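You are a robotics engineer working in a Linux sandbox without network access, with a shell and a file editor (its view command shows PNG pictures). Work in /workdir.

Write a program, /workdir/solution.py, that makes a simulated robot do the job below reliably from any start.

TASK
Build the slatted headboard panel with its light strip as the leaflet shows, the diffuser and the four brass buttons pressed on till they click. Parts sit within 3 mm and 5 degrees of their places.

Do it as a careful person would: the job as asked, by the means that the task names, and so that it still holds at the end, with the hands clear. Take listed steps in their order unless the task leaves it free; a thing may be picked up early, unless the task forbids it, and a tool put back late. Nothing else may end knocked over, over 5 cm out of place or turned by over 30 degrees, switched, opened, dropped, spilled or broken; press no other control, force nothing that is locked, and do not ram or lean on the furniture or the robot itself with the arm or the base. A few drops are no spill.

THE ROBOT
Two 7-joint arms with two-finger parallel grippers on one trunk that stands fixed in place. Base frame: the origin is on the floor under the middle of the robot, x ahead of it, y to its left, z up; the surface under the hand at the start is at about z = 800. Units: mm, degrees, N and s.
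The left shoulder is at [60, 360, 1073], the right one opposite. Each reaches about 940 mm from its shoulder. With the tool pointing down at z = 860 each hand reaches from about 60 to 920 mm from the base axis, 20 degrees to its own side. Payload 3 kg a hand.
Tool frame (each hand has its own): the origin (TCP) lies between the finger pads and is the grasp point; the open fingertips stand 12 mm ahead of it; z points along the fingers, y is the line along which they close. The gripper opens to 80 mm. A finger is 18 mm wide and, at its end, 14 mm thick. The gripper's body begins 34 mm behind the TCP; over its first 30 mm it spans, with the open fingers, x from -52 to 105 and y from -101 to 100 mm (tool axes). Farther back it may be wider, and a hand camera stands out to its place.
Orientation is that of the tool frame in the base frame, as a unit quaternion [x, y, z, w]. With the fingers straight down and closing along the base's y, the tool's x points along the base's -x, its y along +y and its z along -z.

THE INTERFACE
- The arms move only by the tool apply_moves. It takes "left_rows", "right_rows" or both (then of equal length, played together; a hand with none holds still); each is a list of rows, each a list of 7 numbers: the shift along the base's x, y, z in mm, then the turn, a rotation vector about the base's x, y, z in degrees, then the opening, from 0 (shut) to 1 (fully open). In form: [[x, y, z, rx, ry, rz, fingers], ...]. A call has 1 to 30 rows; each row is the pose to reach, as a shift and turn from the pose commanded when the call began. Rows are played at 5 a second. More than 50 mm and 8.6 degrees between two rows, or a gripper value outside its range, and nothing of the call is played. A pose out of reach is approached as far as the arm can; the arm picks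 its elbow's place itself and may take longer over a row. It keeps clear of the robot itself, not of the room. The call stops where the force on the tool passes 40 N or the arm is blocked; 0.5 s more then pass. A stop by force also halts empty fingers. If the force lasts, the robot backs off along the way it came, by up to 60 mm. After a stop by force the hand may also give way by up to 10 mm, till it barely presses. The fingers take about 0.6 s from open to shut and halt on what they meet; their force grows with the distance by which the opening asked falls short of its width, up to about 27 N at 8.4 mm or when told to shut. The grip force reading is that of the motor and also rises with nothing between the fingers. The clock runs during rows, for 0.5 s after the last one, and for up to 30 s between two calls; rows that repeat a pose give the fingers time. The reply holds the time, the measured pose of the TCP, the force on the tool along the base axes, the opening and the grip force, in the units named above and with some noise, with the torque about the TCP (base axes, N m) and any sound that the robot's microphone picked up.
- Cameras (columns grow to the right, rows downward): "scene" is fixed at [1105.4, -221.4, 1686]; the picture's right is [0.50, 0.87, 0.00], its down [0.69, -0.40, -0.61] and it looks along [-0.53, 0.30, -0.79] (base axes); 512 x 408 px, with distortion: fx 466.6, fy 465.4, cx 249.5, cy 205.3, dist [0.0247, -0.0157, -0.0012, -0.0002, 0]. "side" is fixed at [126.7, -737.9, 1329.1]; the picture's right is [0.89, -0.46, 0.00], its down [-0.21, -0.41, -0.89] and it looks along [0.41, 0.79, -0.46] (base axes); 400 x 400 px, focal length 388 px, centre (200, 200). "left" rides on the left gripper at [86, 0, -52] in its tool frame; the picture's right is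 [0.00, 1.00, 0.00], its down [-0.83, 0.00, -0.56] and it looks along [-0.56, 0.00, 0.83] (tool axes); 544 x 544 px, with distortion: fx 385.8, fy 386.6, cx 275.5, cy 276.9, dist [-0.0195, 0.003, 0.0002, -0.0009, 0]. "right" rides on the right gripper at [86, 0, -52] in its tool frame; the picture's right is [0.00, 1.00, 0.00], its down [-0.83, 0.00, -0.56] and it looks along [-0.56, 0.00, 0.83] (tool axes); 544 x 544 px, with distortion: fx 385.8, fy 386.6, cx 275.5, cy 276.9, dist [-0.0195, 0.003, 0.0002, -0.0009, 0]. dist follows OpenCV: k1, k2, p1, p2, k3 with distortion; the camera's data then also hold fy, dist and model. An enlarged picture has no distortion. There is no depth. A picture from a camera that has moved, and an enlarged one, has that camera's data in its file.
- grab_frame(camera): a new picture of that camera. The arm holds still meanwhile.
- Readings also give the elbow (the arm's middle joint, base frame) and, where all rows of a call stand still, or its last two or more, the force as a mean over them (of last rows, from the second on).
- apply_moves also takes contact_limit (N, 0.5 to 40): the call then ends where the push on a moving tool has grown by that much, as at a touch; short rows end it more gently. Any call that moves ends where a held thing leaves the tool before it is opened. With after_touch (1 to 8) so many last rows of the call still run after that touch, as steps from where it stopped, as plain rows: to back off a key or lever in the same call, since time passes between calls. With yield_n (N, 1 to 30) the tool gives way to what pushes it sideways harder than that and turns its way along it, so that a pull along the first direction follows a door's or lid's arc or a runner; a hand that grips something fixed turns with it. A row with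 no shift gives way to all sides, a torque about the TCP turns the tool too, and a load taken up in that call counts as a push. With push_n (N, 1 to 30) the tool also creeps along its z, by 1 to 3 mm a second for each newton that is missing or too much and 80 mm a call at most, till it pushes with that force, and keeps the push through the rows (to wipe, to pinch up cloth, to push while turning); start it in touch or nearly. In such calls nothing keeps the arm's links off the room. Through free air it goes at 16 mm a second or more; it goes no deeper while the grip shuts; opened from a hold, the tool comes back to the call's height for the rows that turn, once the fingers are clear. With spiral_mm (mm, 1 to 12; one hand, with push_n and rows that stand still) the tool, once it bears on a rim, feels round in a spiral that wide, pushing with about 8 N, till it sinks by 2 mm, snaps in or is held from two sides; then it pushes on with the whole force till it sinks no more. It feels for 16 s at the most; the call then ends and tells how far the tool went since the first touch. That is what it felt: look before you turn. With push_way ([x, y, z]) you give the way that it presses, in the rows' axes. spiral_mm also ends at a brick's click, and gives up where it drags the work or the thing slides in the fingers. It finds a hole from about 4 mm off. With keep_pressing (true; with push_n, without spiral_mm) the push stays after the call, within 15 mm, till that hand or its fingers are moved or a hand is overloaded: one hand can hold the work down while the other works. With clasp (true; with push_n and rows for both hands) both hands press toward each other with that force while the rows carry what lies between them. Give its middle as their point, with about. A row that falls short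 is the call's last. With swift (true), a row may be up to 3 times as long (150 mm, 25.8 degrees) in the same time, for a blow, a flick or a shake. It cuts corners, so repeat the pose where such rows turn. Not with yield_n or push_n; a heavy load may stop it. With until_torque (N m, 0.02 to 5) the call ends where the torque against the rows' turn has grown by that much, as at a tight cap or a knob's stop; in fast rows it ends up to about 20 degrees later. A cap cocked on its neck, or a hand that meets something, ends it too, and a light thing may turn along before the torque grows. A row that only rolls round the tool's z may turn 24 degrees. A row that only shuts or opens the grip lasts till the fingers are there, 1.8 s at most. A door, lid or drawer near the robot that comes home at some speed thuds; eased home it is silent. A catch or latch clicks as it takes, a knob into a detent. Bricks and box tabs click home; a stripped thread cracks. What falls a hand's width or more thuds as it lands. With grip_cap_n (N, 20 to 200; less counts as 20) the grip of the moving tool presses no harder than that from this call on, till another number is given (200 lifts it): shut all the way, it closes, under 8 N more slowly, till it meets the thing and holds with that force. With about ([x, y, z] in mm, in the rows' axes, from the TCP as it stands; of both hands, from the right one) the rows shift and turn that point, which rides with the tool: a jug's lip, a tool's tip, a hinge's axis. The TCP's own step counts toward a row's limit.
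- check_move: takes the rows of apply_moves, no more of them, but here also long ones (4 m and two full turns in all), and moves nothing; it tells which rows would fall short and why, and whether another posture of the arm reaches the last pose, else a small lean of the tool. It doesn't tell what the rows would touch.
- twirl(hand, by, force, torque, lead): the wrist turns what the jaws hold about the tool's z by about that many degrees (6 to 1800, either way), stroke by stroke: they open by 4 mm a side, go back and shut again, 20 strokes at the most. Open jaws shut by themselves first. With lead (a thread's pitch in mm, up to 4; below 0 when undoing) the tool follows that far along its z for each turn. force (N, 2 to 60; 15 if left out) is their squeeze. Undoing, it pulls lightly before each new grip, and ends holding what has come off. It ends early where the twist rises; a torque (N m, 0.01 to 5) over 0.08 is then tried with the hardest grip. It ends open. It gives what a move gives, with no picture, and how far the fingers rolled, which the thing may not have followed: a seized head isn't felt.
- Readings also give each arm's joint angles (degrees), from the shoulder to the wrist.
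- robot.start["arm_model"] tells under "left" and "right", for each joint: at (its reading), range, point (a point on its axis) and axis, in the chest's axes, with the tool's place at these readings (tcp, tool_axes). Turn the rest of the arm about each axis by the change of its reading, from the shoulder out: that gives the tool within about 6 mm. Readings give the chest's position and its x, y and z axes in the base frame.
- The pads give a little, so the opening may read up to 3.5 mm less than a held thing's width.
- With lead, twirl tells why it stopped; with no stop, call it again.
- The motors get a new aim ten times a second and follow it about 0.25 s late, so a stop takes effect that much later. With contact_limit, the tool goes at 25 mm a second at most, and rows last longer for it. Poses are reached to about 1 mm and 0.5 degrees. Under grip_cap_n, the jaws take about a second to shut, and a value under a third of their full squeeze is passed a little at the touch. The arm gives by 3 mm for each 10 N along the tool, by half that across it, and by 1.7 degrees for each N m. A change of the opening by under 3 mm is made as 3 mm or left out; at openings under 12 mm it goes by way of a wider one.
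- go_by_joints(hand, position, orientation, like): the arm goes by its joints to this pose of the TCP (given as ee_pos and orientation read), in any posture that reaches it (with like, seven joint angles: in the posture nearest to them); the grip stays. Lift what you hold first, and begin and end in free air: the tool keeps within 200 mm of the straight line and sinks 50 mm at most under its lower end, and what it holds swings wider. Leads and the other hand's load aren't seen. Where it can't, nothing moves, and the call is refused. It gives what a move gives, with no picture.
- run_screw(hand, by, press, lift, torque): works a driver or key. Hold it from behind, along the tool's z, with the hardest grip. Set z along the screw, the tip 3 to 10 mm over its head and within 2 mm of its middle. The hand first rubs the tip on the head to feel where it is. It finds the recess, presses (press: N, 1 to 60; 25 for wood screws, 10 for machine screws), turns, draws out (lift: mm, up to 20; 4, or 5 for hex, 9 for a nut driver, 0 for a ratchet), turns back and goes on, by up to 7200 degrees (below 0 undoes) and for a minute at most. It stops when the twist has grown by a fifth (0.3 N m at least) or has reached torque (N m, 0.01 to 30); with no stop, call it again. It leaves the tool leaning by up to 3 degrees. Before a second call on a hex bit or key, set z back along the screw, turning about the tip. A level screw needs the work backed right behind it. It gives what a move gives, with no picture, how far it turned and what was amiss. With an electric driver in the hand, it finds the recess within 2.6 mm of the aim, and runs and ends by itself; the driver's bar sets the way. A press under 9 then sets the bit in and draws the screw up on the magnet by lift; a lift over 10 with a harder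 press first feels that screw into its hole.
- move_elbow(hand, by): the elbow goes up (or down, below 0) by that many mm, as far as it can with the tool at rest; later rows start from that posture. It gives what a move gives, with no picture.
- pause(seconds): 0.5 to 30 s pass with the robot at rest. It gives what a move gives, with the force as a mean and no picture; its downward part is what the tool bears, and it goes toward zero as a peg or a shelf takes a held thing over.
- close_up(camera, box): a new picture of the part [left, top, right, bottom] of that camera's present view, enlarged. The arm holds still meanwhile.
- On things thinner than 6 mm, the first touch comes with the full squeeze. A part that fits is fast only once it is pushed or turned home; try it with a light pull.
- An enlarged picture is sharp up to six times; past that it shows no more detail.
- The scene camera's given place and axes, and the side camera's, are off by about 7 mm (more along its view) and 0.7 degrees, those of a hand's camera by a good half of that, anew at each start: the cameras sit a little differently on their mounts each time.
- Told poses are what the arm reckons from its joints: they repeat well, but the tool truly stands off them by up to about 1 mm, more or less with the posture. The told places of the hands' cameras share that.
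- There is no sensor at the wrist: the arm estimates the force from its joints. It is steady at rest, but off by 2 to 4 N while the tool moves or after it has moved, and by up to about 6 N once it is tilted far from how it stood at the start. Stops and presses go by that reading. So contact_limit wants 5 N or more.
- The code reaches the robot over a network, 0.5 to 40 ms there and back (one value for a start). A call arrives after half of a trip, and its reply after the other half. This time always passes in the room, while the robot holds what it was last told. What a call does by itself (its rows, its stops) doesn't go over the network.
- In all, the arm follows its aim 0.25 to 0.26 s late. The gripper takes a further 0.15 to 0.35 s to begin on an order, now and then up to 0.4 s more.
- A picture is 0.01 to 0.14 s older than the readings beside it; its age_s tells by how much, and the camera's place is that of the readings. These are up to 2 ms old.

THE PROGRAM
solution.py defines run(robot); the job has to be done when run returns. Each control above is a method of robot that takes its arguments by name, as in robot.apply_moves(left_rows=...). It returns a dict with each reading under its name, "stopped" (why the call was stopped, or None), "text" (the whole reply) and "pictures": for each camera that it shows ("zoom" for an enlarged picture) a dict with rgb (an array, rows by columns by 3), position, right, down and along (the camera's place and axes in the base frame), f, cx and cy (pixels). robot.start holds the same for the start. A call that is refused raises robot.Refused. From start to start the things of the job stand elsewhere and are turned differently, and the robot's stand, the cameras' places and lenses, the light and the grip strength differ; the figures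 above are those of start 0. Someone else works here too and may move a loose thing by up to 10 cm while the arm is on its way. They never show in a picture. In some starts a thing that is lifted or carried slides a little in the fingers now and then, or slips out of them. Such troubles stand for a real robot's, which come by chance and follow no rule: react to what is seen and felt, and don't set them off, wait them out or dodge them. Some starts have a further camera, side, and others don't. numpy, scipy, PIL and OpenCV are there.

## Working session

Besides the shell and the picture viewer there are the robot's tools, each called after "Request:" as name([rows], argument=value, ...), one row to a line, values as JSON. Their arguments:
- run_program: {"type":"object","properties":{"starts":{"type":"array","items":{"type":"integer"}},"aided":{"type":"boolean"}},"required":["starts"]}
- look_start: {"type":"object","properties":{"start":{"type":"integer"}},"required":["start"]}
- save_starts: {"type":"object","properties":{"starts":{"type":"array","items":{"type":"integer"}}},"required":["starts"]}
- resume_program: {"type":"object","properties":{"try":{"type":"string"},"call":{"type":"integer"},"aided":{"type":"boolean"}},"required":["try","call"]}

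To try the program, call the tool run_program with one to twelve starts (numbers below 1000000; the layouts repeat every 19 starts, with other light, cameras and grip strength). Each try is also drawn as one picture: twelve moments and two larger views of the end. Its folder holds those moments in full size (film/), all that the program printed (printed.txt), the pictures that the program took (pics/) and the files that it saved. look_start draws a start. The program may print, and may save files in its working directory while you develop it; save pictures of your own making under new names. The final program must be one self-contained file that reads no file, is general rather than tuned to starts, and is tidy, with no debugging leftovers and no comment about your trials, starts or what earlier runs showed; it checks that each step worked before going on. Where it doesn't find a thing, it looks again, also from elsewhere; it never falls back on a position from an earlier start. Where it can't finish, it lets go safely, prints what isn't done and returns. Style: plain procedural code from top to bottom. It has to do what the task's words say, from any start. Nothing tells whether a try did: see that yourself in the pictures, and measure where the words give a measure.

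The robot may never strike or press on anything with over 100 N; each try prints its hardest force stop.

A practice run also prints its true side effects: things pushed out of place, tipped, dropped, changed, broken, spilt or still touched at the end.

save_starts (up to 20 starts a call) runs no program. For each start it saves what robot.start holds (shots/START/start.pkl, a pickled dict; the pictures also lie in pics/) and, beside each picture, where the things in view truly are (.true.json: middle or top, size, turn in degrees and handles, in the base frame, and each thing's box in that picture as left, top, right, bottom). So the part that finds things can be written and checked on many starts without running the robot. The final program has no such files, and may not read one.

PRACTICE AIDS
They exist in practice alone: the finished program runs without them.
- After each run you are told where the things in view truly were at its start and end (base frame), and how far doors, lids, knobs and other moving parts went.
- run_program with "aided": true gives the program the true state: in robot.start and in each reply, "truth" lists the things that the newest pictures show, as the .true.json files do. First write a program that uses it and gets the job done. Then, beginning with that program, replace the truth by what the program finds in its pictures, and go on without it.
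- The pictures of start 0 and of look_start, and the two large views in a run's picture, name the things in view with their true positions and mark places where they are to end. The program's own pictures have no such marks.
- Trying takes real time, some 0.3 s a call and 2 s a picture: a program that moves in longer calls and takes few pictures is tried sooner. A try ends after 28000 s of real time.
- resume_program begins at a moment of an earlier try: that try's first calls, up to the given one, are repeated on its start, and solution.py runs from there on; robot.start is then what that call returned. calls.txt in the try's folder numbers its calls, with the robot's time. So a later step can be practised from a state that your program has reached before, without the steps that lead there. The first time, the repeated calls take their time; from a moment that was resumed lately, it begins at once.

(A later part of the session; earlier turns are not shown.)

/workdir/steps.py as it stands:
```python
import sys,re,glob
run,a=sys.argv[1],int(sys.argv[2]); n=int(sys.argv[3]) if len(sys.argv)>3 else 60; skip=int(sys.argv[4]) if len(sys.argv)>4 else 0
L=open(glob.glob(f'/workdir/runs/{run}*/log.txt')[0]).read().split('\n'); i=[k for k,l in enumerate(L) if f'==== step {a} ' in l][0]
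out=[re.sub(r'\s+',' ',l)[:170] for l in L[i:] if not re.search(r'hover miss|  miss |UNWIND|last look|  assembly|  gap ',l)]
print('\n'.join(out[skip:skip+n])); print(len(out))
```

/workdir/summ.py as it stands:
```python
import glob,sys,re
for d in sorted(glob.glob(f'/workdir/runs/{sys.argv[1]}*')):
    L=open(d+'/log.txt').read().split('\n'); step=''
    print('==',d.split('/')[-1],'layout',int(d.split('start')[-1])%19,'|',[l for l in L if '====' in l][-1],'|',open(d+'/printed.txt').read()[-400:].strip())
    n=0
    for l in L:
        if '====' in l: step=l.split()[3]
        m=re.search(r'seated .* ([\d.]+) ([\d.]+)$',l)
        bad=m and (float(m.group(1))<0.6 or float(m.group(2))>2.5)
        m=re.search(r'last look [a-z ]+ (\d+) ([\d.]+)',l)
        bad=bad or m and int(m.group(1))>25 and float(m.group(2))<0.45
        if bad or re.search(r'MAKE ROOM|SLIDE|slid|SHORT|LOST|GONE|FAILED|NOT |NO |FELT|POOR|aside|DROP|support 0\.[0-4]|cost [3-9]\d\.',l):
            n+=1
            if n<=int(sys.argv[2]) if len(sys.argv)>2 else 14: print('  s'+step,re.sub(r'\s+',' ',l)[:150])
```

Request:
run_program(starts=[140,145,146,147,148,149,150,151,152,153,154,155])

```text
start 140: the program ran to its end; ended at 1014 s after 516 calls; force stops 0; side effects: none; picture: runs/032_start140/film.png
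truly, at the start (base frame, mm): notched batten middle [552.0, -220.0, 822.0], turned 0.0 degrees; oak capping rail middle [552.0, -330.0, 831.0], turned 0.0 degrees; notched batten middle [513.0, -262.0, 822.0], turned -2.0 degrees; oak capping rail middle [552.0, -392.0, 831.0], turned 0.0 degrees; walnut slat middle [422.0, 255.0, 825.0], turned 0.0 degrees; oak slat middle [473.0, 255.0, 825.0], turned 0.0 degrees; oak slat middle [524.0, 255.0, 825.0], turned 0.0 degrees; oak slat middle [575.0, 255.0, 825.0], turned 0.0 degrees; walnut slat middle [626.0, 255.0, 825.0], turned 0.0 degrees; oak slat middle [737.0, 305.0, 810.0], turned -177.0 degrees; aluminium light channel middle [450.0, 402.0, 821.0], turned -120.0 degrees; light strip middle [422.0, 68.0, 817.0], turned 0.0 degrees; opal diffuser middle [422.0, -108.0, 816.0], turned 0.0 degrees; brass cover button middle [475.0, -465.0, 819.0], turned -71.0 degrees; brass cover button middle [738.0, -302.0, 807.0], turned -126.0 degrees; brass cover button middle [466.0, -505.0, 807.0], turned 135.0 degrees
truly, at the end (base frame, mm): notched batten middle [625.0, -21.0, 834.0], turned 90.0 degrees; oak capping rail middle [667.0, -21.0, 843.0], turned 90.0 degrees; notched batten middle [535.0, -21.0, 834.0], turned -90.0 degrees; oak capping rail middle [493.0, -21.0, 843.0], turned -90.0 degrees; walnut slat middle [580.0, 50.0, 842.0], turned 90.0 degrees; oak slat middle [580.0, 14.0, 842.0], turned 90.0 degrees; oak slat middle [580.0, -57.0, 842.0], turned 90.0 degrees; oak slat middle [580.0, -130.0, 842.0], turned 90.0 degrees; walnut slat middle [580.0, -93.0, 842.0], turned 90.0 degrees; oak slat middle [580.0, 87.0, 842.0], turned -90.0 degrees; aluminium light channel middle [580.0, -22.0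, 838.0], turned -90.0 degrees; light strip middle [580.0, -22.0, 847.0], turned 90.0 degrees; opal diffuser middle [580.0, -22.0, 852.0], turned 90.0 degrees; brass cover button middle [487.0, 89.0, 870.0], turned -146.0 degrees; brass cover button middle [487.0, -131.0, 870.0], turned -66.0 degrees; brass cover button middle [673.0, 89.0, 870.0], turned 60.0 degrees

start 145: the program ran to its end; ended at 1310 s after 514 calls; force stops 0; side effects: none; picture: runs/032_start145/film.png
truly, at the start (base frame, mm): notched batten middle [452.0, -120.0, 822.0], turned 0.0 degrees; oak capping rail middle [452.0, -230.0, 831.0], turned 0.0 degrees; notched batten middle [452.0, -173.0, 822.0], turned 0.0 degrees; oak capping rail middle [452.0, -292.0, 831.0], turned 0.0 degrees; walnut slat middle [322.0, 355.0, 825.0], turned 0.0 degrees; oak slat middle [344.0, 487.0, 825.0], turned 85.0 degrees; oak slat middle [424.0, 355.0, 825.0], turned 0.0 degrees; oak slat middle [475.0, 355.0, 825.0], turned 0.0 degrees; walnut slat middle [526.0, 355.0, 825.0], turned 0.0 degrees; oak slat middle [577.0, 355.0, 825.0], turned 0.0 degrees; aluminium light channel middle [523.0, 533.0, 820.0], turned 127.0 degrees; light strip middle [322.0, 168.0, 817.0], turned 0.0 degrees; opal diffuser middle [322.0, -8.0, 816.0], turned 0.0 degrees; brass cover button middle [537.0, -382.0, 807.0], turned -42.0 degrees; brass cover button middle [388.0, -394.0, 807.0], turned 67.0 degrees; brass cover button middle [600.0, -350.0, 819.0], turned 46.0 degrees
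truly, at the end (base frame, mm): notched batten middle [525.0, 81.0, 834.0], turned 90.0 degrees; oak capping rail middle [452.0, -230.0, 831.0], turned 0.0 degrees; notched batten middle [435.0, 81.0, 834.0], turned 90.0 degrees; oak capping rail middle [452.0, -292.0, 831.0], turned 0.0 degrees; walnut slat middle [481.0, 153.0, 842.0], turned 90.0 degrees; oak slat middle [480.0, 189.0, 842.0], turned 90.0 degrees; oak slat middle [480.0, 45.0, 842.0], turned -90.0 degrees; oak slat middle [480.0, -27.0, 842.0], turned -90.0 degrees; walnut slat middle [480.0, 9.0, 842.0], turned -90.0 degrees; oak slat middle [480.0, 116.0, 842.0], turned -90.0 degrees; aluminium light channel middle [480.0, 80.0, 838.0], turned 90.0 degrees; light strip middle [480.0, 80.0, 847.0], turned 89.0 degrees; opal diffuser middle [480.0, 80.0, 852.0], turned 90.0 degrees; brass cover button middle [537.0, -382.0, 807.0], turned -42.0 degrees; brass cover button middle [388.0, -394.0, 807.0], turned 67.0 degrees; brass cover button middle [600.0, -350.0, 819.0], turned 46.0 degrees
Not done: walnut slat, rail, rail, button, button, button, button

start 146: the program ran to its end; ended at 2097 s after 703 calls; force stops 0; side effects: none; picture: runs/032_start146/film.png
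truly, at the start (base frame, mm): notched batten middle [502.0, -120.0, 822.0], turned 0.0 degrees; oak capping rail middle [502.0, -230.0, 831.0], turned 0.0 degrees; notched batten middle [502.0, -173.0, 822.0], turned 0.0 degrees; oak capping rail middle [502.0, -292.0, 831.0], turned 0.0 degrees; walnut slat middle [372.0, 355.0, 825.0], turned 0.0 degrees; oak slat middle [423.0, 355.0, 825.0], turned 0.0 degrees; oak slat middle [474.0, 355.0, 825.0], turned 0.0 degrees; oak slat middle [525.0, 355.0, 825.0], turned 0.0 degrees; walnut slat middle [576.0, 355.0, 825.0], turned 0.0 degrees; oak slat middle [705.0, 402.0, 814.0], turned 154.0 degrees; aluminium light channel middle [565.0, 540.0, 818.0], turned 111.0 degrees; light strip middle [372.0, 168.0, 817.0], turned 0.0 degrees; opal diffuser middle [372.0, -8.0, 816.0], turned 0.0 degrees; brass cover button middle [400.0, -345.0, 819.0], turned -90.0 degrees; brass cover button middle [399.0, -402.0, 807.0], turned -116.0 degrees; brass cover button middle [540.0, -402.0, 807.0], turned 134.0 degrees
truly, at the end (base frame, mm): notched batten middle [575.0, 79.0, 834.0], turned 90.0 degrees; oak capping rail middle [618.0, 80.0, 843.0], turned 90.0 degrees; notched batten middle [485.0, 80.0, 834.0], turned 90.0 degrees; oak capping rail middle [442.0, 80.0, 843.0], turned -90.0 degrees; walnut slat middle [531.0, 152.0, 842.0], turned 90.0 degrees; oak slat middle [531.0, 115.0, 842.0], turned -90.0 degrees; oak slat middle [530.0, 44.0, 842.0], turned 90.0 degrees; oak slat middle [530.0, -29.0, 842.0], turned -90.0 degrees; walnut slat middle [530.0, 7.0, 842.0], turned -90.0 degrees; oak slat middle [531.0, 188.0, 842.0], turned 90.0 degrees; aluminium light channel middle [530.0, 80.0, 838.0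], turned 90.0 degrees; light strip middle [531.0, 80.0, 847.0], turned 90.0 degrees; opal diffuser middle [530.0, 80.0, 852.0], turned 89.0 degrees; brass cover button middle [437.0, -30.0, 870.0], turned -136.0 degrees; brass cover button middle [623.0, 190.0, 870.0], turned -161.0 degrees; brass cover button middle [623.0, -30.0, 870.0], turned 153.0 degrees

start 147: the program ran to its end; ended at 1018 s after 533 calls; force stops 0; side effects: none; picture: runs/032_start147/film.png
truly, at the start (base frame, mm): notched batten middle [452.0, -220.0, 822.0], turned 0.0 degrees; oak capping rail middle [452.0, -330.0, 831.0], turned 0.0 degrees; notched batten middle [452.0, -273.0, 822.0], turned 0.0 degrees; oak capping rail middle [452.0, -392.0, 831.0], turned 0.0 degrees; walnut slat middle [322.0, 255.0, 825.0], turned 0.0 degrees; oak slat middle [373.0, 255.0, 825.0], turned 0.0 degrees; oak slat middle [424.0, 255.0, 825.0], turned 0.0 degrees; oak slat middle [475.0, 255.0, 825.0], turned 0.0 degrees; walnut slat middle [526.0, 255.0, 825.0], turned 0.0 degrees; oak slat middle [654.0, 308.0, 820.0], turned -62.0 degrees; aluminium light channel middle [384.0, 440.0, 820.0], turned 150.0 degrees; light strip middle [322.0, 68.0, 817.0], turned 0.0 degrees; opal diffuser middle [322.0, -108.0, 816.0], turned 0.0 degrees; brass cover button middle [467.0, -456.0, 819.0], turned -49.0 degrees; brass cover button middle [531.0, -442.0, 819.0], turned 166.0 degrees; brass cover button middle [363.0, -503.0, 807.0], turned -20.0 degrees
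truly, at the end (base frame, mm): notched batten middle [526.0, -21.0, 834.0], turned -90.0 degrees; oak capping rail middle [568.0, -21.0, 843.0], turned 90.0 degrees; notched batten middle [436.0, -21.0, 834.0], turned 90.0 degrees; oak capping rail middle [392.0, -21.0, 843.0], turned -90.0 degrees; walnut slat middle [481.0, 52.0, 842.0], turned -90.0 degrees; oak slat middle [481.0, 15.0, 842.0], turned -90.0 degrees; oak slat middle [481.0, -56.0, 842.0], turned 90.0 degrees; oak slat middle [481.0, -129.0, 842.0], turned -90.0 degrees; walnut slat middle [481.0, -92.0, 842.0], turned -90.0 degrees; oak slat middle [481.0, 88.0, 842.0], turned 90.0 degrees; aluminium light channel middle [481.0, -21.0, 838.0], turned 90.0 degrees; light strip middle [481.0, -21.0, 847.0], turned 90.0 degrees; opal diffuser middle [481.0, -21.0, 852.0], turned 90.0 degrees; brass cover button middle [387.0, -130.0, 870.0], turned 126.0 degrees; brass cover button middle [387.0, 90.0, 870.0], turned -81.0 degrees; brass cover button middle [573.0, 90.0, 870.0], turned -65.0 degrees

start 148: the program ran to its end; ended at 950 s after 489 calls; force stops 0; side effects: none; picture: runs/032_start148/film.png
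truly, at the start (base frame, mm): notched batten middle [552.0, -170.0, 822.0], turned 0.0 degrees; oak capping rail middle [552.0, -280.0, 831.0], turned 0.0 degrees; notched batten middle [552.0, -223.0, 822.0], turned 0.0 degrees; oak capping rail middle [552.0, -342.0, 831.0], turned 0.0 degrees; walnut slat middle [444.0, 467.0, 825.0], turned -41.0 degrees; oak slat middle [473.0, 305.0, 825.0], turned 0.0 degrees; oak slat middle [524.0, 305.0, 825.0], turned 0.0 degrees; oak slat middle [575.0, 305.0, 825.0], turned 0.0 degrees; walnut slat middle [626.0, 305.0, 825.0], turned 0.0 degrees; oak slat middle [678.0, 351.0, 825.0], turned 1.0 degrees; aluminium light channel middle [602.0, 478.0, 821.0], turned 95.0 degrees; light strip middle [422.0, 118.0, 817.0], turned 0.0 degrees; opal diffuser middle [422.0, -58.0, 816.0], turned 0.0 degrees; brass cover button middle [445.0, -458.0, 807.0], turned -126.0 degrees; brass cover button middle [702.0, -385.0, 819.0], turned -125.0 degrees; brass cover button middle [615.0, -441.0, 807.0], turned -128.0 degrees
truly, at the end (base frame, mm): notched batten middle [625.0, 30.0, 834.0], turned 90.0 degrees; oak capping rail middle [668.0, 31.0, 843.0], turned 90.0 degrees; notched batten middle [535.0, 31.0, 834.0], turned 90.0 degrees; oak capping rail middle [492.0, 30.0, 843.0], turned -90.0 degrees; walnut slat middle [580.0, 103.0, 842.0], turned 90.0 degrees; oak slat middle [580.0, -5.0, 842.0], turned 90.0 degrees; oak slat middle [580.0, -78.0, 842.0], turned -90.0 degrees; oak slat middle [580.0, 139.0, 842.0], turned 90.0 degrees; walnut slat middle [580.0, -42.0, 842.0], turned -90.0 degrees; oak slat middle [580.0, 66.0, 842.0], turned -90.0 degrees; aluminium light channel middle [580.0, 30.0, 838.0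], turned 90.0 degrees; light strip middle [581.0, 31.0, 847.0], turned 90.0 degrees; opal diffuser middle [580.0, 30.0, 852.0], turned 90.0 degrees; brass cover button middle [673.0, 140.0, 870.0], turned 154.0 degrees; brass cover button middle [487.0, 140.0, 870.0], turned 160.0 degrees; brass cover button middle [673.0, -80.0, 870.0], turned 23.0 degrees

start 149: the program ran to its end; ended at 939 s after 483 calls; force stops 0; side effects: none; picture: runs/032_start149/film.png
truly, at the start (base frame, mm): notched batten middle [402.0, -120.0, 822.0], turned 0.0 degrees; oak capping rail middle [402.0, -230.0, 831.0], turned 0.0 degrees; notched batten middle [402.0, -173.0, 822.0], turned 0.0 degrees; oak capping rail middle [374.0, -297.0, 831.0], turned -8.0 degrees; walnut slat middle [272.0, 355.0, 825.0], turned 0.0 degrees; oak slat middle [323.0, 355.0, 825.0], turned 0.0 degrees; oak slat middle [374.0, 355.0, 825.0], turned 0.0 degrees; oak slat middle [425.0, 355.0, 825.0], turned 0.0 degrees; walnut slat middle [476.0, 355.0, 825.0], turned 0.0 degrees; oak slat middle [604.0, 388.0, 820.0], turned -101.0 degrees; aluminium light channel middle [492.0, 504.0, 821.0], turned -117.0 degrees; light strip middle [272.0, 168.0, 817.0], turned 0.0 degrees; opal diffuser middle [272.0, -8.0, 816.0], turned 0.0 degrees; brass cover button middle [560.0, -398.0, 807.0], turned -164.0 degrees; brass cover button middle [338.0, -382.0, 807.0], turned 41.0 degrees; brass cover button middle [590.0, -172.0, 807.0], turned 124.0 degrees
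truly, at the end (base frame, mm): notched batten middle [475.0, 80.0, 834.0], turned 90.0 degrees; oak capping rail middle [517.0, 81.0, 843.0], turned 90.0 degrees; notched batten middle [385.0, 80.0, 834.0], turned -90.0 degrees; oak capping rail middle [342.0, 79.0, 843.0], turned -90.0 degrees; walnut slat middle [431.0, 152.0, 842.0], turned 90.0 degrees; oak slat middle [430.0, 115.0, 842.0], turned 90.0 degrees; oak slat middle [430.0, 44.0, 842.0], turned 90.0 degrees; oak slat middle [430.0, -29.0, 842.0], turned -90.0 degrees; walnut slat middle [430.0, 7.0, 842.0], turned 90.0 degrees; oak slat middle [430.0, 188.0, 842.0], turned 90.0 degrees; aluminium light channel middle [430.0, 80.0, 838.0], turned -90.0 degrees; light strip middle [430.0, 80.0, 847.0], turned 91.0 degrees; opal diffuser middle [430.0, 80.0, 852.0], turned 90.0 degrees; brass cover button middle [337.0, 190.0, 870.0], turned -21.0 degrees; brass cover button middle [337.0, -30.0, 870.0], turned -146.0 degrees; socket tester middle [550.0, -743.0, 940.0], turned 180.0 degrees

start 150: the program ran to its end; ended at 1559 s after 910 calls; force stops 0; side effects: joint block2 was pushed out of place; picture: runs/032_start150/film.png
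truly, at the start (base frame, mm): notched batten middle [502.0, -220.0, 822.0], turned 0.0 degrees; oak capping rail middle [502.0, -330.0, 831.0], turned 0.0 degrees; notched batten middle [502.0, -273.0, 822.0], turned 0.0 degrees; oak capping rail middle [502.0, -392.0, 831.0], turned 0.0 degrees; walnut slat middle [372.0, 255.0, 825.0], turned 0.0 degrees; oak slat middle [423.0, 255.0, 825.0], turned 0.0 degrees; oak slat middle [474.0, 255.0, 825.0], turned 0.0 degrees; oak slat middle [525.0, 255.0, 825.0], turned 0.0 degrees; walnut slat middle [726.0, 259.0, 814.0], turned 45.0 degrees; oak slat middle [615.0, 275.0, 825.0], turned -7.0 degrees; aluminium light channel middle [474.0, 408.0, 821.0], turned -104.0 degrees; light strip middle [372.0, 68.0, 817.0], turned 0.0 degrees; opal diffuser middle [372.0, -108.0, 816.0], turned 0.0 degrees; brass cover button middle [601.0, -497.0, 807.0], turned 49.0 degrees; brass cover button middle [548.0, -493.0, 807.0], turned -114.0 degrees; brass cover button middle [389.0, -489.0, 807.0], turned 143.0 degrees
truly, at the end (base frame, mm): notched batten middle [560.0, -62.0, 834.0], turned 89.0 degrees; oak capping rail middle [483.0, -370.0, 831.0], turned -1.0 degrees; notched batten middle [470.0, -60.0, 834.0], turned -91.0 degrees; oak capping rail middle [482.0, -432.0, 831.0], turned -1.0 degrees; walnut slat middle [514.0, -133.0, 842.0], turned -91.0 degrees; oak slat middle [516.0, -25.0, 842.0], turned 89.0 degrees; oak slat middle [515.0, -97.0, 842.0], turned 89.0 degrees; oak slat middle [514.0, -169.0, 842.0], turned -91.0 degrees; walnut slat middle [501.0, 211.0, 825.0], turned 90.0 degrees; oak slat middle [517.0, 46.0, 842.0], turned 89.0 degrees; aluminium light channel middle [515.0,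 -61.0, 838.0], turned -91.0 degrees; light strip middle [516.0, -62.0, 847.0], turned 89.0 degrees; opal diffuser middle [515.0, -61.0, 852.0], turned 89.0 degrees; brass cover button middle [597.0, -521.0, 807.0], turned 72.0 degrees; brass cover button middle [543.0, -520.0, 807.0], turned -82.0 degrees; brass cover button middle [383.0, -518.0, 807.0], turned 178.0 degrees
Not done: batten, batten, oak slat, oak slat, walnut slat, rail, rail, button, button, button, button

start 151: the program ran to its end; ended at 1211 s after 593 calls; force stops 0; side effects: none; picture: runs/032_start151/film.png
truly, at the start (base frame, mm): notched batten middle [452.0, -170.0, 822.0], turned 0.0 degrees; oak capping rail middle [444.0, -269.0, 831.0], turned 179.0 degrees; notched batten middle [424.0, -213.0, 822.0], turned -3.0 degrees; oak capping rail middle [452.0, -342.0, 831.0], turned 0.0 degrees; walnut slat middle [322.0, 305.0, 825.0], turned 0.0 degrees; oak slat middle [373.0, 305.0, 825.0], turned 0.0 degrees; oak slat middle [424.0, 305.0, 825.0], turned 0.0 degrees; oak slat middle [475.0, 305.0, 825.0], turned 0.0 degrees; walnut slat middle [526.0, 305.0, 825.0], turned 0.0 degrees; oak slat middle [671.0, 323.0, 820.0], turned -101.0 degrees; aluminium light channel middle [402.0, 508.0, 810.0], turned 91.0 degrees; light strip middle [322.0, 118.0, 817.0], turned 0.0 degrees; opal diffuser middle [322.0, -58.0, 816.0], turned 0.0 degrees; brass cover button middle [380.0, -460.0, 807.0], turned -30.0 degrees; brass cover button middle [399.0, -414.0, 819.0], turned -116.0 degrees; brass cover button middle [339.0, -437.0, 807.0], turned -137.0 degrees
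truly, at the end (base frame, mm): notched batten middle [526.0, 30.0, 834.0], turned -90.0 degrees; oak capping rail middle [568.0, 30.0, 843.0], turned 90.0 degrees; notched batten middle [436.0, 31.0, 834.0], turned 90.0 degrees; oak capping rail middle [392.0, 30.0, 843.0], turned -90.0 degrees; walnut slat middle [482.0, 102.0, 842.0], turned 90.0 degrees; oak slat middle [481.0, 66.0, 842.0], turned 90.0 degrees; oak slat middle [480.0, -6.0, 842.0], turned 90.0 degrees; oak slat middle [480.0, -78.0, 842.0], turned -90.0 degrees; walnut slat middle [481.0, -41.0, 842.0], turned -90.0 degrees; oak slat middle [482.0, 139.0, 842.0], turned 90.0 degrees; aluminium light channel middle [481.0, 30.0, 838.0], turned 90.0 degrees; light strip middle [482.0, 30.0, 847.0], turned -90.0 degrees; opal diffuser middle [481.0, 30.0, 852.0], turned 90.0 degrees; brass cover button middle [573.0, -80.0, 870.0], turned 105.0 degrees; brass cover button middle [387.0, -80.0, 870.0], turned 48.0 degrees; brass cover button middle [574.0, 140.0, 870.0], turned 75.0 degrees

start 152: the program ran to its end; ended at 894 s after 477 calls; force stops 0; side effects: none; picture: runs/032_start152/film.png
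truly, at the start (base frame, mm): notched batten middle [552.0, -70.0, 822.0], turned 0.0 degrees; oak capping rail middle [552.0, -180.0, 831.0], turned 0.0 degrees; notched batten middle [552.0, -123.0, 822.0], turned 0.0 degrees; oak capping rail middle [552.0, -242.0, 831.0], turned 0.0 degrees; walnut slat middle [422.0, 405.0, 825.0], turned 0.0 degrees; oak slat middle [473.0, 405.0, 825.0], turned 0.0 degrees; oak slat middle [524.0, 405.0, 825.0], turned 0.0 degrees; oak slat middle [575.0, 405.0, 825.0], turned 0.0 degrees; walnut slat middle [626.0, 405.0, 825.0], turned 0.0 degrees; oak slat middle [725.0, 431.0, 823.0], turned -144.0 degrees; aluminium light channel middle [598.0, 589.0, 819.0], turned 57.0 degrees; light strip middle [422.0, 218.0, 817.0], turned 0.0 degrees; opal diffuser middle [422.0, 42.0, 816.0], turned 0.0 degrees; brass cover button middle [533.0, -284.0, 819.0], turned 178.0 degrees; brass cover button middle [477.0, -341.0, 807.0], turned 106.0 degrees; brass cover button middle [746.0, -177.0, 807.0], turned 73.0 degrees
truly, at the end (base frame, mm): notched batten middle [625.0, 129.0, 834.0], turned -90.0 degrees; oak capping rail middle [667.0, 129.0, 843.0], turned 90.0 degrees; notched batten middle [535.0, 130.0, 834.0], turned 90.0 degrees; oak capping rail middle [492.0, 130.0, 843.0], turned -90.0 degrees; walnut slat middle [580.0, 201.0, 842.0], turned 90.0 degrees; oak slat middle [580.0, 165.0, 842.0], turned 90.0 degrees; oak slat middle [579.0, 93.0, 842.0], turned -90.0 degrees; oak slat middle [579.0, 21.0, 842.0], turned 90.0 degrees; walnut slat middle [580.0, 57.0, 842.0], turned -91.0 degrees; oak slat middle [580.0, 237.0, 842.0], turned -90.0 degrees; aluminium light channel middle [580.0, 129.0, 838.0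], turned 90.0 degrees; light strip middle [581.0, 129.0, 847.0], turned 89.0 degrees; opal diffuser middle [580.0, 129.0, 852.0], turned 90.0 degrees; brass cover button middle [486.0, 20.0, 870.0], turned 131.0 degrees; brass cover button middle [673.0, 239.0, 870.0], turned 146.0 degrees; brass cover button middle [487.0, 240.0, 870.0], turned 113.0 degrees

start 153: the program ran to its end; ended at 1238 s after 637 calls; force stops 0; side effects: none; picture: runs/032_start153/film.png
truly, at the start (base frame, mm): notched batten middle [452.0, -220.0, 822.0], turned 0.0 degrees; oak capping rail middle [452.0, -330.0, 831.0], turned 0.0 degrees; notched batten middle [452.0, -273.0, 822.0], turned 0.0 degrees; oak capping rail middle [452.0, -392.0, 831.0], turned 0.0 degrees; walnut slat middle [312.0, 319.0, 825.0], turned -15.0 degrees; oak slat middle [580.0, 376.0, 825.0], turned -167.0 degrees; oak slat middle [424.0, 255.0, 825.0], turned 0.0 degrees; oak slat middle [475.0, 255.0, 825.0], turned 0.0 degrees; walnut slat middle [526.0, 255.0, 825.0], turned 0.0 degrees; oak slat middle [662.0, 228.0, 820.0], turned 79.0 degrees; aluminium light channel middle [457.0, 435.0, 820.0], turned -27.0 degrees; light strip middle [322.0, 68.0, 817.0], turned 0.0 degrees; opal diffuser middle [322.0, -108.0, 816.0], turned 0.0 degrees; brass cover button middle [604.0, -505.0, 809.0], turned -152.0 degrees; brass cover button middle [625.0, -268.0, 807.0], turned -131.0 degrees; brass cover button middle [468.0, -489.0, 809.0], turned -176.0 degrees
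truly, at the end (base frame, mm): notched batten middle [525.0, -21.0, 834.0], turned -90.0 degrees; oak capping rail middle [567.0, -21.0, 843.0], turned 90.0 degrees; notched batten middle [434.0, -21.0, 834.0], turned 90.0 degrees; oak capping rail middle [393.0, -20.0, 843.0], turned -90.0 degrees; walnut slat middle [479.0, 52.0, 842.0], turned -90.0 degrees; oak slat middle [479.0, 88.0, 842.0], turned -90.0 degrees; oak slat middle [480.0, -56.0, 842.0], turned 90.0 degrees; oak slat middle [480.0, -129.0, 842.0], turned -90.0 degrees; walnut slat middle [480.0, -93.0, 842.0], turned -90.0 degrees; oak slat middle [479.0, 15.0, 842.0], turned 90.0 degrees; aluminium light channel middle [480.0, -20.0, 838.0], turned -90.0 degrees; light strip middle [480.0, -20.0, 847.0], turned 90.0 degrees; opal diffuser middle [480.0, -20.0, 852.0], turned 90.0 degrees; brass cover button middle [573.0, 90.0, 870.0], turned -178.0 degrees; brass cover button middle [387.0, -131.0, 870.0], turned -56.0 degrees; brass cover button middle [387.0, 89.0, 870.0], turned 15.0 degrees

start 154: the program ran to its end; ended at 1329 s after 651 calls; force stops 0; side effects: none; picture: runs/032_start154/film.png
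truly, at the start (base frame, mm): notched batten middle [452.0, -170.0, 822.0], turned 0.0 degrees; oak capping rail middle [452.0, -280.0, 831.0], turned 0.0 degrees; notched batten middle [452.0, -223.0, 822.0], turned 0.0 degrees; oak capping rail middle [452.0, -342.0, 831.0], turned 0.0 degrees; walnut slat middle [322.0, 305.0, 825.0], turned 0.0 degrees; oak slat middle [373.0, 305.0, 825.0], turned 0.0 degrees; oak slat middle [424.0, 305.0, 825.0], turned 0.0 degrees; oak slat middle [475.0, 305.0, 825.0], turned 0.0 degrees; walnut slat middle [526.0, 305.0, 825.0], turned 0.0 degrees; oak slat middle [641.0, 332.0, 820.0], turned -144.0 degrees; aluminium light channel middle [454.0, 479.0, 821.0], turned 91.0 degrees; light strip middle [322.0, 118.0, 817.0], turned 0.0 degrees; opal diffuser middle [322.0, -58.0, 816.0], turned 0.0 degrees; brass cover button middle [643.0, -290.0, 807.0], turned -176.0 degrees; brass cover button middle [375.0, -457.0, 807.0], turned -93.0 degrees; brass cover button middle [493.0, -386.0, 819.0], turned 85.0 degrees
truly, at the end (base frame, mm): notched batten middle [525.0, 29.0, 834.0], turned -90.0 degrees; oak capping rail middle [568.0, 29.0, 843.0], turned 90.0 degrees; notched batten middle [435.0, 29.0, 834.0], turned 90.0 degrees; oak capping rail middle [392.0, 30.0, 843.0], turned -90.0 degrees; walnut slat middle [480.0, 101.0, 842.0], turned 90.0 degrees; oak slat middle [480.0, 65.0, 842.0], turned 90.0 degrees; oak slat middle [480.0, -6.0, 842.0], turned 90.0 degrees; oak slat middle [480.0, -79.0, 842.0], turned -90.0 degrees; walnut slat middle [480.0, -43.0, 842.0], turned -90.0 degrees; oak slat middle [480.0, 138.0, 842.0], turned -90.0 degrees; aluminium light channel middle [480.0, 29.0, 838.0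], turned 90.0 degrees; light strip middle [480.0, 29.0, 847.0], turned 90.0 degrees; opal diffuser middle [480.0, 29.0, 852.0], turned 90.0 degrees; brass cover button middle [387.0, 140.0, 870.0], turned -135.0 degrees; brass cover button middle [573.0, 139.0, 870.0], turned 44.0 degrees; brass cover button middle [387.0, -80.0, 870.0], turned 35.0 degrees

start 155: the program ran to its end; ended at 1092 s after 549 calls; force stops 0; side effects: none; picture: runs/032_start155/film.png
truly, at the start (base frame, mm): notched batten middle [452.0, -70.0, 822.0], turned 0.0 degrees; oak capping rail middle [452.0, -180.0, 831.0], turned 0.0 degrees; notched batten middle [452.0, -123.0, 822.0], turned 0.0 degrees; oak capping rail middle [452.0, -242.0, 831.0], turned 0.0 degrees; walnut slat middle [322.0, 405.0, 825.0], turned 0.0 degrees; oak slat middle [373.0, 405.0, 825.0], turned 0.0 degrees; oak slat middle [424.0, 405.0, 825.0], turned 0.0 degrees; oak slat middle [475.0, 405.0, 825.0], turned 0.0 degrees; walnut slat middle [526.0, 405.0, 825.0], turned 0.0 degrees; oak slat middle [577.0, 405.0, 825.0], turned 0.0 degrees; aluminium light channel middle [390.0, 579.0, 821.0], turned 68.0 degrees; light strip middle [322.0, 218.0, 817.0], turned 0.0 degrees; opal diffuser middle [322.0, 42.0, 816.0], turned 0.0 degrees; brass cover button middle [519.0, -295.0, 819.0], turned 117.0 degrees; brass cover button middle [393.0, -356.0, 807.0], turned 53.0 degrees; brass cover button middle [556.0, -287.0, 819.0], turned 44.0 degrees
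truly, at the end (base frame, mm): notched batten middle [526.0, 130.0, 834.0], turned -90.0 degrees; oak capping rail middle [569.0, 129.0, 843.0], turned 90.0 degrees; notched batten middle [436.0, 129.0, 834.0], turned -90.0 degrees; oak capping rail middle [393.0, 130.0, 843.0], turned -90.0 degrees; walnut slat middle [482.0, 202.0, 842.0], turned 90.0 degrees; oak slat middle [482.0, 238.0, 842.0], turned 90.0 degrees; oak slat middle [481.0, 94.0, 842.0], turned 90.0 degrees; oak slat middle [481.0, 21.0, 842.0], turned -90.0 degrees; walnut slat middle [481.0, 58.0, 842.0], turned -90.0 degrees; oak slat middle [481.0, 165.0, 842.0], turned -90.0 degrees; aluminium light channel middle [481.0, 129.0, 838.0], turned 90.0 degrees; light strip middle [482.0, 129.0, 847.0], turned 90.0 degrees; opal diffuser middle [481.0, 129.0, 852.0], turned 90.0 degrees; brass cover button middle [387.0, 20.0, 870.0], turned 68.0 degrees; brass cover button middle [574.0, 240.0, 870.0], turned -34.0 degrees; brass cover button middle [388.0, 240.0, 870.0], turned 59.0 degrees
```

```bash
cd /workdir && python summ.py 032 9 | cut -c1-170; python steps.py 032_start145 10 14 | cut -c1-200
```

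```text
== 032_start140 layout 7 | [516] ==== step 17 end cpu 273 | 
  s1 [91] FELT [-2.44 -2.59 0.71] [9.5, 9.9, 5.9] ['first touch: [-2.6, -2.1, 0.1]']
  s1 [95] SHORT right [-45. -18. 56.] 7.97 1.37 [] [39.5, 20.3, -5.4, 123.0, 2.8, 37.1, -57.2] 110.72
  s2 [114] SHORT left [-8. -0. 60.] 409.31 26.74 ['stopped in row 3 (left hand): the held thing left the tool; the commanded pose is now the measured one']
  s2 [114] LOST channel [-119.86 386.04 90.95] 0.0
  s14 [455] SHORT right [-93. 110. 52.] 4.3 0.23 [] [32.0, 27.6, 15.1, 111.0, -9.6, 42.8, -37.8] 126.63
  s16 [503] SHORT right [ 93. 110. 52.] 4.26 0.55 [] [35.5, 51.6, 1.1, 67.8, -0.8, 60.6, -38.5] 40.18
== 032_start145 layout 12 | [514] ==== step 10 walnut slat cpu 638 | Not done: walnut slat, rail, rail, button, button, button, button
  s4 [159] pick diffuser left cost 3.43 leeway 16 hold [-18. -0. 9.5] pitch 0.0 fix [-0.18 -0.21 0.02] 0.18 support 0.06 81
  s10 [342] seated walnut slat [ 0.48 1.05 -1.69] [ 2.53 -1.24 -0.4 ] 0.76 4.5
  s10 [352] seated walnut slat [ 0.49 1.11 -1.45] [ 3.17 -0.94 -0.37] 0.73 4.13
  s10 [356] MAKE ROOM walnut slat None None [-28. -0.07 0. ]
  s10 [361] SLIDE [-28. -0.07 0. ] False touch 0.13 [-0.9, -0.2, 0.5]
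  s10 [362] slid [-11.47 -0.02 1.53] [1.6, -0.5, 0.3]
  s10 [368] MAKE ROOM walnut slat None None [-28. -0.01 -0. ]
  s10 [372] SLIDE [-28. -0.01 -0. ] False touch 0.27 [-0.8, 0.9, 0.8]
  s10 [373] slid [-9.25 0.36 0.57] [-0.1, 0.0, 0.3]
== 032_start146 layout 13 | [703] ==== step 17 end cpu 1142 | 
  s2 [109] GONE channel [ 215.4 -427.72 -13.01]
  s2 [125] GONE channel [ 205.1 -448.05 -13.89]
  s2 [147] GONE channel [ 207.56 -460.58 -11.44]
  s2 [163] GONE channel [ 221.34 -452.88 -14.18]
  s2 [183] GONE channel [ 228.2 -425.14 -15.42]
  s2 [201] GONE channel [ 211.22 -460.3 -15.2 ]
  s2 [221] GONE channel [ 204.75 -445.49 -6.99]
  s2 [237] GONE channel [ 231.99 -454.92 -14.81]
  s2 [259] GONE channel [ 213.74 -450.73 -14.05]
== 032_start147 layout 14 | [533] ==== step 17 end cpu 291 | 
  s1 [80] TAKE FAILED [ 0.34 -1.16 -11.08]
  s1 [93] TAKE FAILED [ -0.6 -0.49 -30.32]
  s1 [108] SHORT right [-45. 17. 56.] 7.46 0.29 ['stopped in row 15 (right hand): the held thing left the tool; the commanded pose is now the measured one'
  s1 [108] LOST batten [-45.6 0.12 53.44] 0.0
== 032_start148 layout 15 | [489] ==== step 17 end cpu 258 | 
  s1 [86] SHORT right [-44. -18. 55.] 0.77 0.31 ['stopped in row 2 (right hand): the held thing left the tool; the commanded pose is now the measured one']
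  s1 [91] LOST batten [-44.59 0.78 22.86] 0.0
  s4 [176] FELT [0.23 1.74 0.46] [-3.6, 0.8, 8.5] ['first touch: [-0.8, 2.8, -4.7]']
  s4 [180] SHORT left [-17. 0. 78.] 4.24 0.98 [] [45.8, 22.0, -12.7, 117.1, 6.1, 40.1, 30.0] 120.15
  s5 [192] pick oak slat left cost 1.63 leeway 16 hold [-8. 0. 13.5] pitch 0.0 fix [-0.59 2.01 0. ] 0.18 support 0.26 75
== 032_start149 layout 16 | [483] ==== step 17 end cpu 255 | 
== 032_start150 layout 17 | [910] ==== step 10 walnut slat cpu 356 | Not done: batten, batten, oak slat, oak slat, walnut slat, rail, rail, button, button, button, button
  s0 [59] SHORT right [ 45. -18. 51.] 29.19 0.17 ['stopped in row 15 (right hand): the held thing left the tool; the commanded pose is now the measured one
  s0 [59] LOST batten [44.8 0.59 75.18] 0.0
  s1 [95] pick batten right cost 11.85 leeway 9 hold [-18. 0. 9.] pitch 0.0 fix [-0.69 3.73 -0. ] 1.41 support 0.14 451
  s10 [330] MAKE ROOM walnut slat None [ 6.47 -24.15 0. ] False
  s10 [334] SLIDE [ 6.47 -24.15 0. ] True touch -0.21 [1.1, 0.9, 0.5]
  s10 [335] SHORT left [202. 251. 12.] 4.3 0.3 [] [-9.5, 43.6, 23.7, 93.8, -22.6, 47.2, -66.2] 117.45
  s10 [336] slid [ 8.87 -26.35 -0.31] [1.0, 2.7, 0.7]
  s10 [351] SHORT left [-0. 72. 69.] 4.09 1.91 [] [12.7, 18.0, 20.4, 124.8, -10.7, 38.9, 42.3] 113.9
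  s10 [354] SHORT left [-0. 72. 69.] 4.53 1.58 [] [12.6, 18.2, 20.3, 124.6, -10.7, 39.0, 42.0] 113.9
== 032_start151 layout 18 | [593] ==== step 17 end cpu 354 | 
  s2 [103] pick channel left cost 14.0 leeway 16 hold [-67.03 0. 2.73] pitch 90.0 fix [ 0.47 -0.05 2.85] 0.27 support 0.19 119
  s2 [141] aside channel [ -30. -230. -3.] 0.0
  s4 [223] FELT [2.12 0.02 2.84] [-0.4, 3.4, 4.8] ['first touch: [1.5, -0.5, -0.1]']
  s4 [224] NOT IN 3.01
  s8 [327] pick oak slat left cost 43.22 leeway 16 hold [ 5.97 0. 30.91] pitch 36.0 fix [ 0.05 0. -0.11] 0.13 support 0.77 72
  s14 [481] MAKE ROOM button None [25. 0. 0.] False
  s14 [485] SLIDE [25. 0. 0.] True touch -0.15 [2.8, 0.6, 1.9]
  s14 [486] slid [28.17 0.03 0.75] [-2.6, 0.0, 6.1]
  s16 [540] SHORT right [64. 41. 87.] 448.82 153.75 ['stopped in row 7 (right hand): the held thing left the tool; the commanded pose is now the measured on
== 032_start152 layout 0 | [477] ==== step 17 end cpu 244 | 
  s15 [441] FELT [-0.02 1.41 -0.85] [1.0, 2.0, 0.2] ['first touch: [-0.5, 0.3, -1.3]']
  s16 [464] FELT [ 0.13 -1.53 0.2 ] [-0.2, 1.9, 2.0] ['irst touch: [-0.1, -1.8, -6.7]']
== 032_start153 layout 1 | [637] ==== step 17 end cpu 340 | 
  s11 [336] aside rail [ -30. -300. 7.] 0.0
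  s11 [354] aside rail [ -30. -300. 7.] 0.0
  s11 [371] aside rail [ -30. -300. 7.] 0.0
  s11 [388] aside rail [ -30. -300. 7.] 0.0
  s11 [407] aside rail [ -30. -300. 7.] 0.0
  s12 [451] POOR ROUTE right 8.08 [ -41. -382. 130.] [ -41. -532. 130.]
  s14 [502] aside button [-165. 120. 0.] 15.25
  s15 [532] MAKE ROOM button button False False
  s15 [544] aside button [ 40. -230. 0.] 0.27
== 032_start154 layout 2 | [651] ==== step 17 end cpu 385 | 
  s3 [125] pick strip left cost 7.38 leeway 16 hold [-2.02 0. 14.3 ] pitch 12.0 fix [-0.56 -0.74 0.08] 0.19 support 0.25 122
  s9 [289] SHORT left [ -8. -72. 70.] 256.16 66.92 ['heard: thud', 'stopped in row 5 (left hand): the held thing left the tool; the commanded pose is now t
  s9 [289] LOST walnut slat [ 34.43 186.91 86.87] 0.0
  s12 [388] LOST rail [-88.73 0.33 88.76] 0.0
  s12 [424] SHORT right [ 30. -372. 55.] 0.58 0.23 ['stopped in row 4 (right hand): the held thing left the tool; the commanded pose is now the measured one
  s12 [426] LOST rail [-37.76 -29.61 139.84] 0.0
  s16 [581] SHORT right [ 93. 110. 86.] 294.52 70.03 ['stopped in row 12 (right hand): the held thing left the tool; the commanded pose is now the measured 
  s16 [581] LOST button [ 0.97 -169.85 70.3 ] 0.0
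  s16 [593] pick button right cost 31.42 leeway 16 hold [ 4.02 -0. 11.96] pitch 149.48 fix [ 2.08 2.71 -0.14] 0.0 support 0.81 77
== 032_start155 layout 3 | [549] ==== step 17 end cpu 302 | 
  s9 [290] SHORT left [ 45. 283. 60.] 0.42 0.28 ['stopped in row 4 (left hand): the held thing left the tool; the commanded pose is now the measured one'] 
  s9 [290] LOST walnut slat [ 45.39 274.39 46.61] 0.0
  s10 [332] LOST walnut slat [-158.16 275.52 16.65] 0.0
  s13 [430] HOLD NOT SEEN 0.48
  s13 [430] aside button [-165. -120. 0.] 0.38
  s16 [535] SHORT right [ 91. 109. 53.] 4.04 0.19 [] [41.2, 51.4, 10.7, 72.4, -4.9, 45.7, -19.7] 51.67
[315] ==== step 10 walnut slat cpu 188
[321] inspect walnut slat [-158.4 275.4 2.3] yaw 90.0 tilt 0.6 clarity 0.92
[324] pick walnut slat right cost 8.09 leeway 16 hold [-8. 0. 13.5] pitch 0.0 fix [ 0.16 -0.64 -0.29] 0.23 support 0.78 75
[332] hold change [ 0.01 0.06 -0.14] [0.29 0.1 0.01] merit 0.85 1.2
[336] lowered [0. 0.09 0.13] [-0.5, -3.0, 3.1] False
[342] seated walnut slat [ 0.48 1.05 -1.69] [ 2.53 -1.24 -0.4 ] 0.76 4.5
[346] press 12 -0.17 [-1.8, -0.1, 1.2]
[352] seated walnut slat [ 0.49 1.11 -1.45] [ 3.17 -0.94 -0.37] 0.73 4.13
[356] inspect walnut slat [ 0.2 73. 19.1] yaw 0.2 tilt 1.1 clarity 0.72
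[356] MAKE ROOM walnut slat None None [-28. -0.07 0. ]
[361] SLIDE [-28. -0.07 0. ] False touch 0.13 [-0.9, -0.2, 0.5]
[362] slid [-11.47 -0.02 1.53] [1.6, -0.5, 0.3]
[368] inspect walnut slat [-2.2 73.7 18.3] yaw -180.0 tilt 2.0 clarity 0.76
[368] MAKE ROOM walnut slat None None [-28. -0.01 -0. ]
70
```

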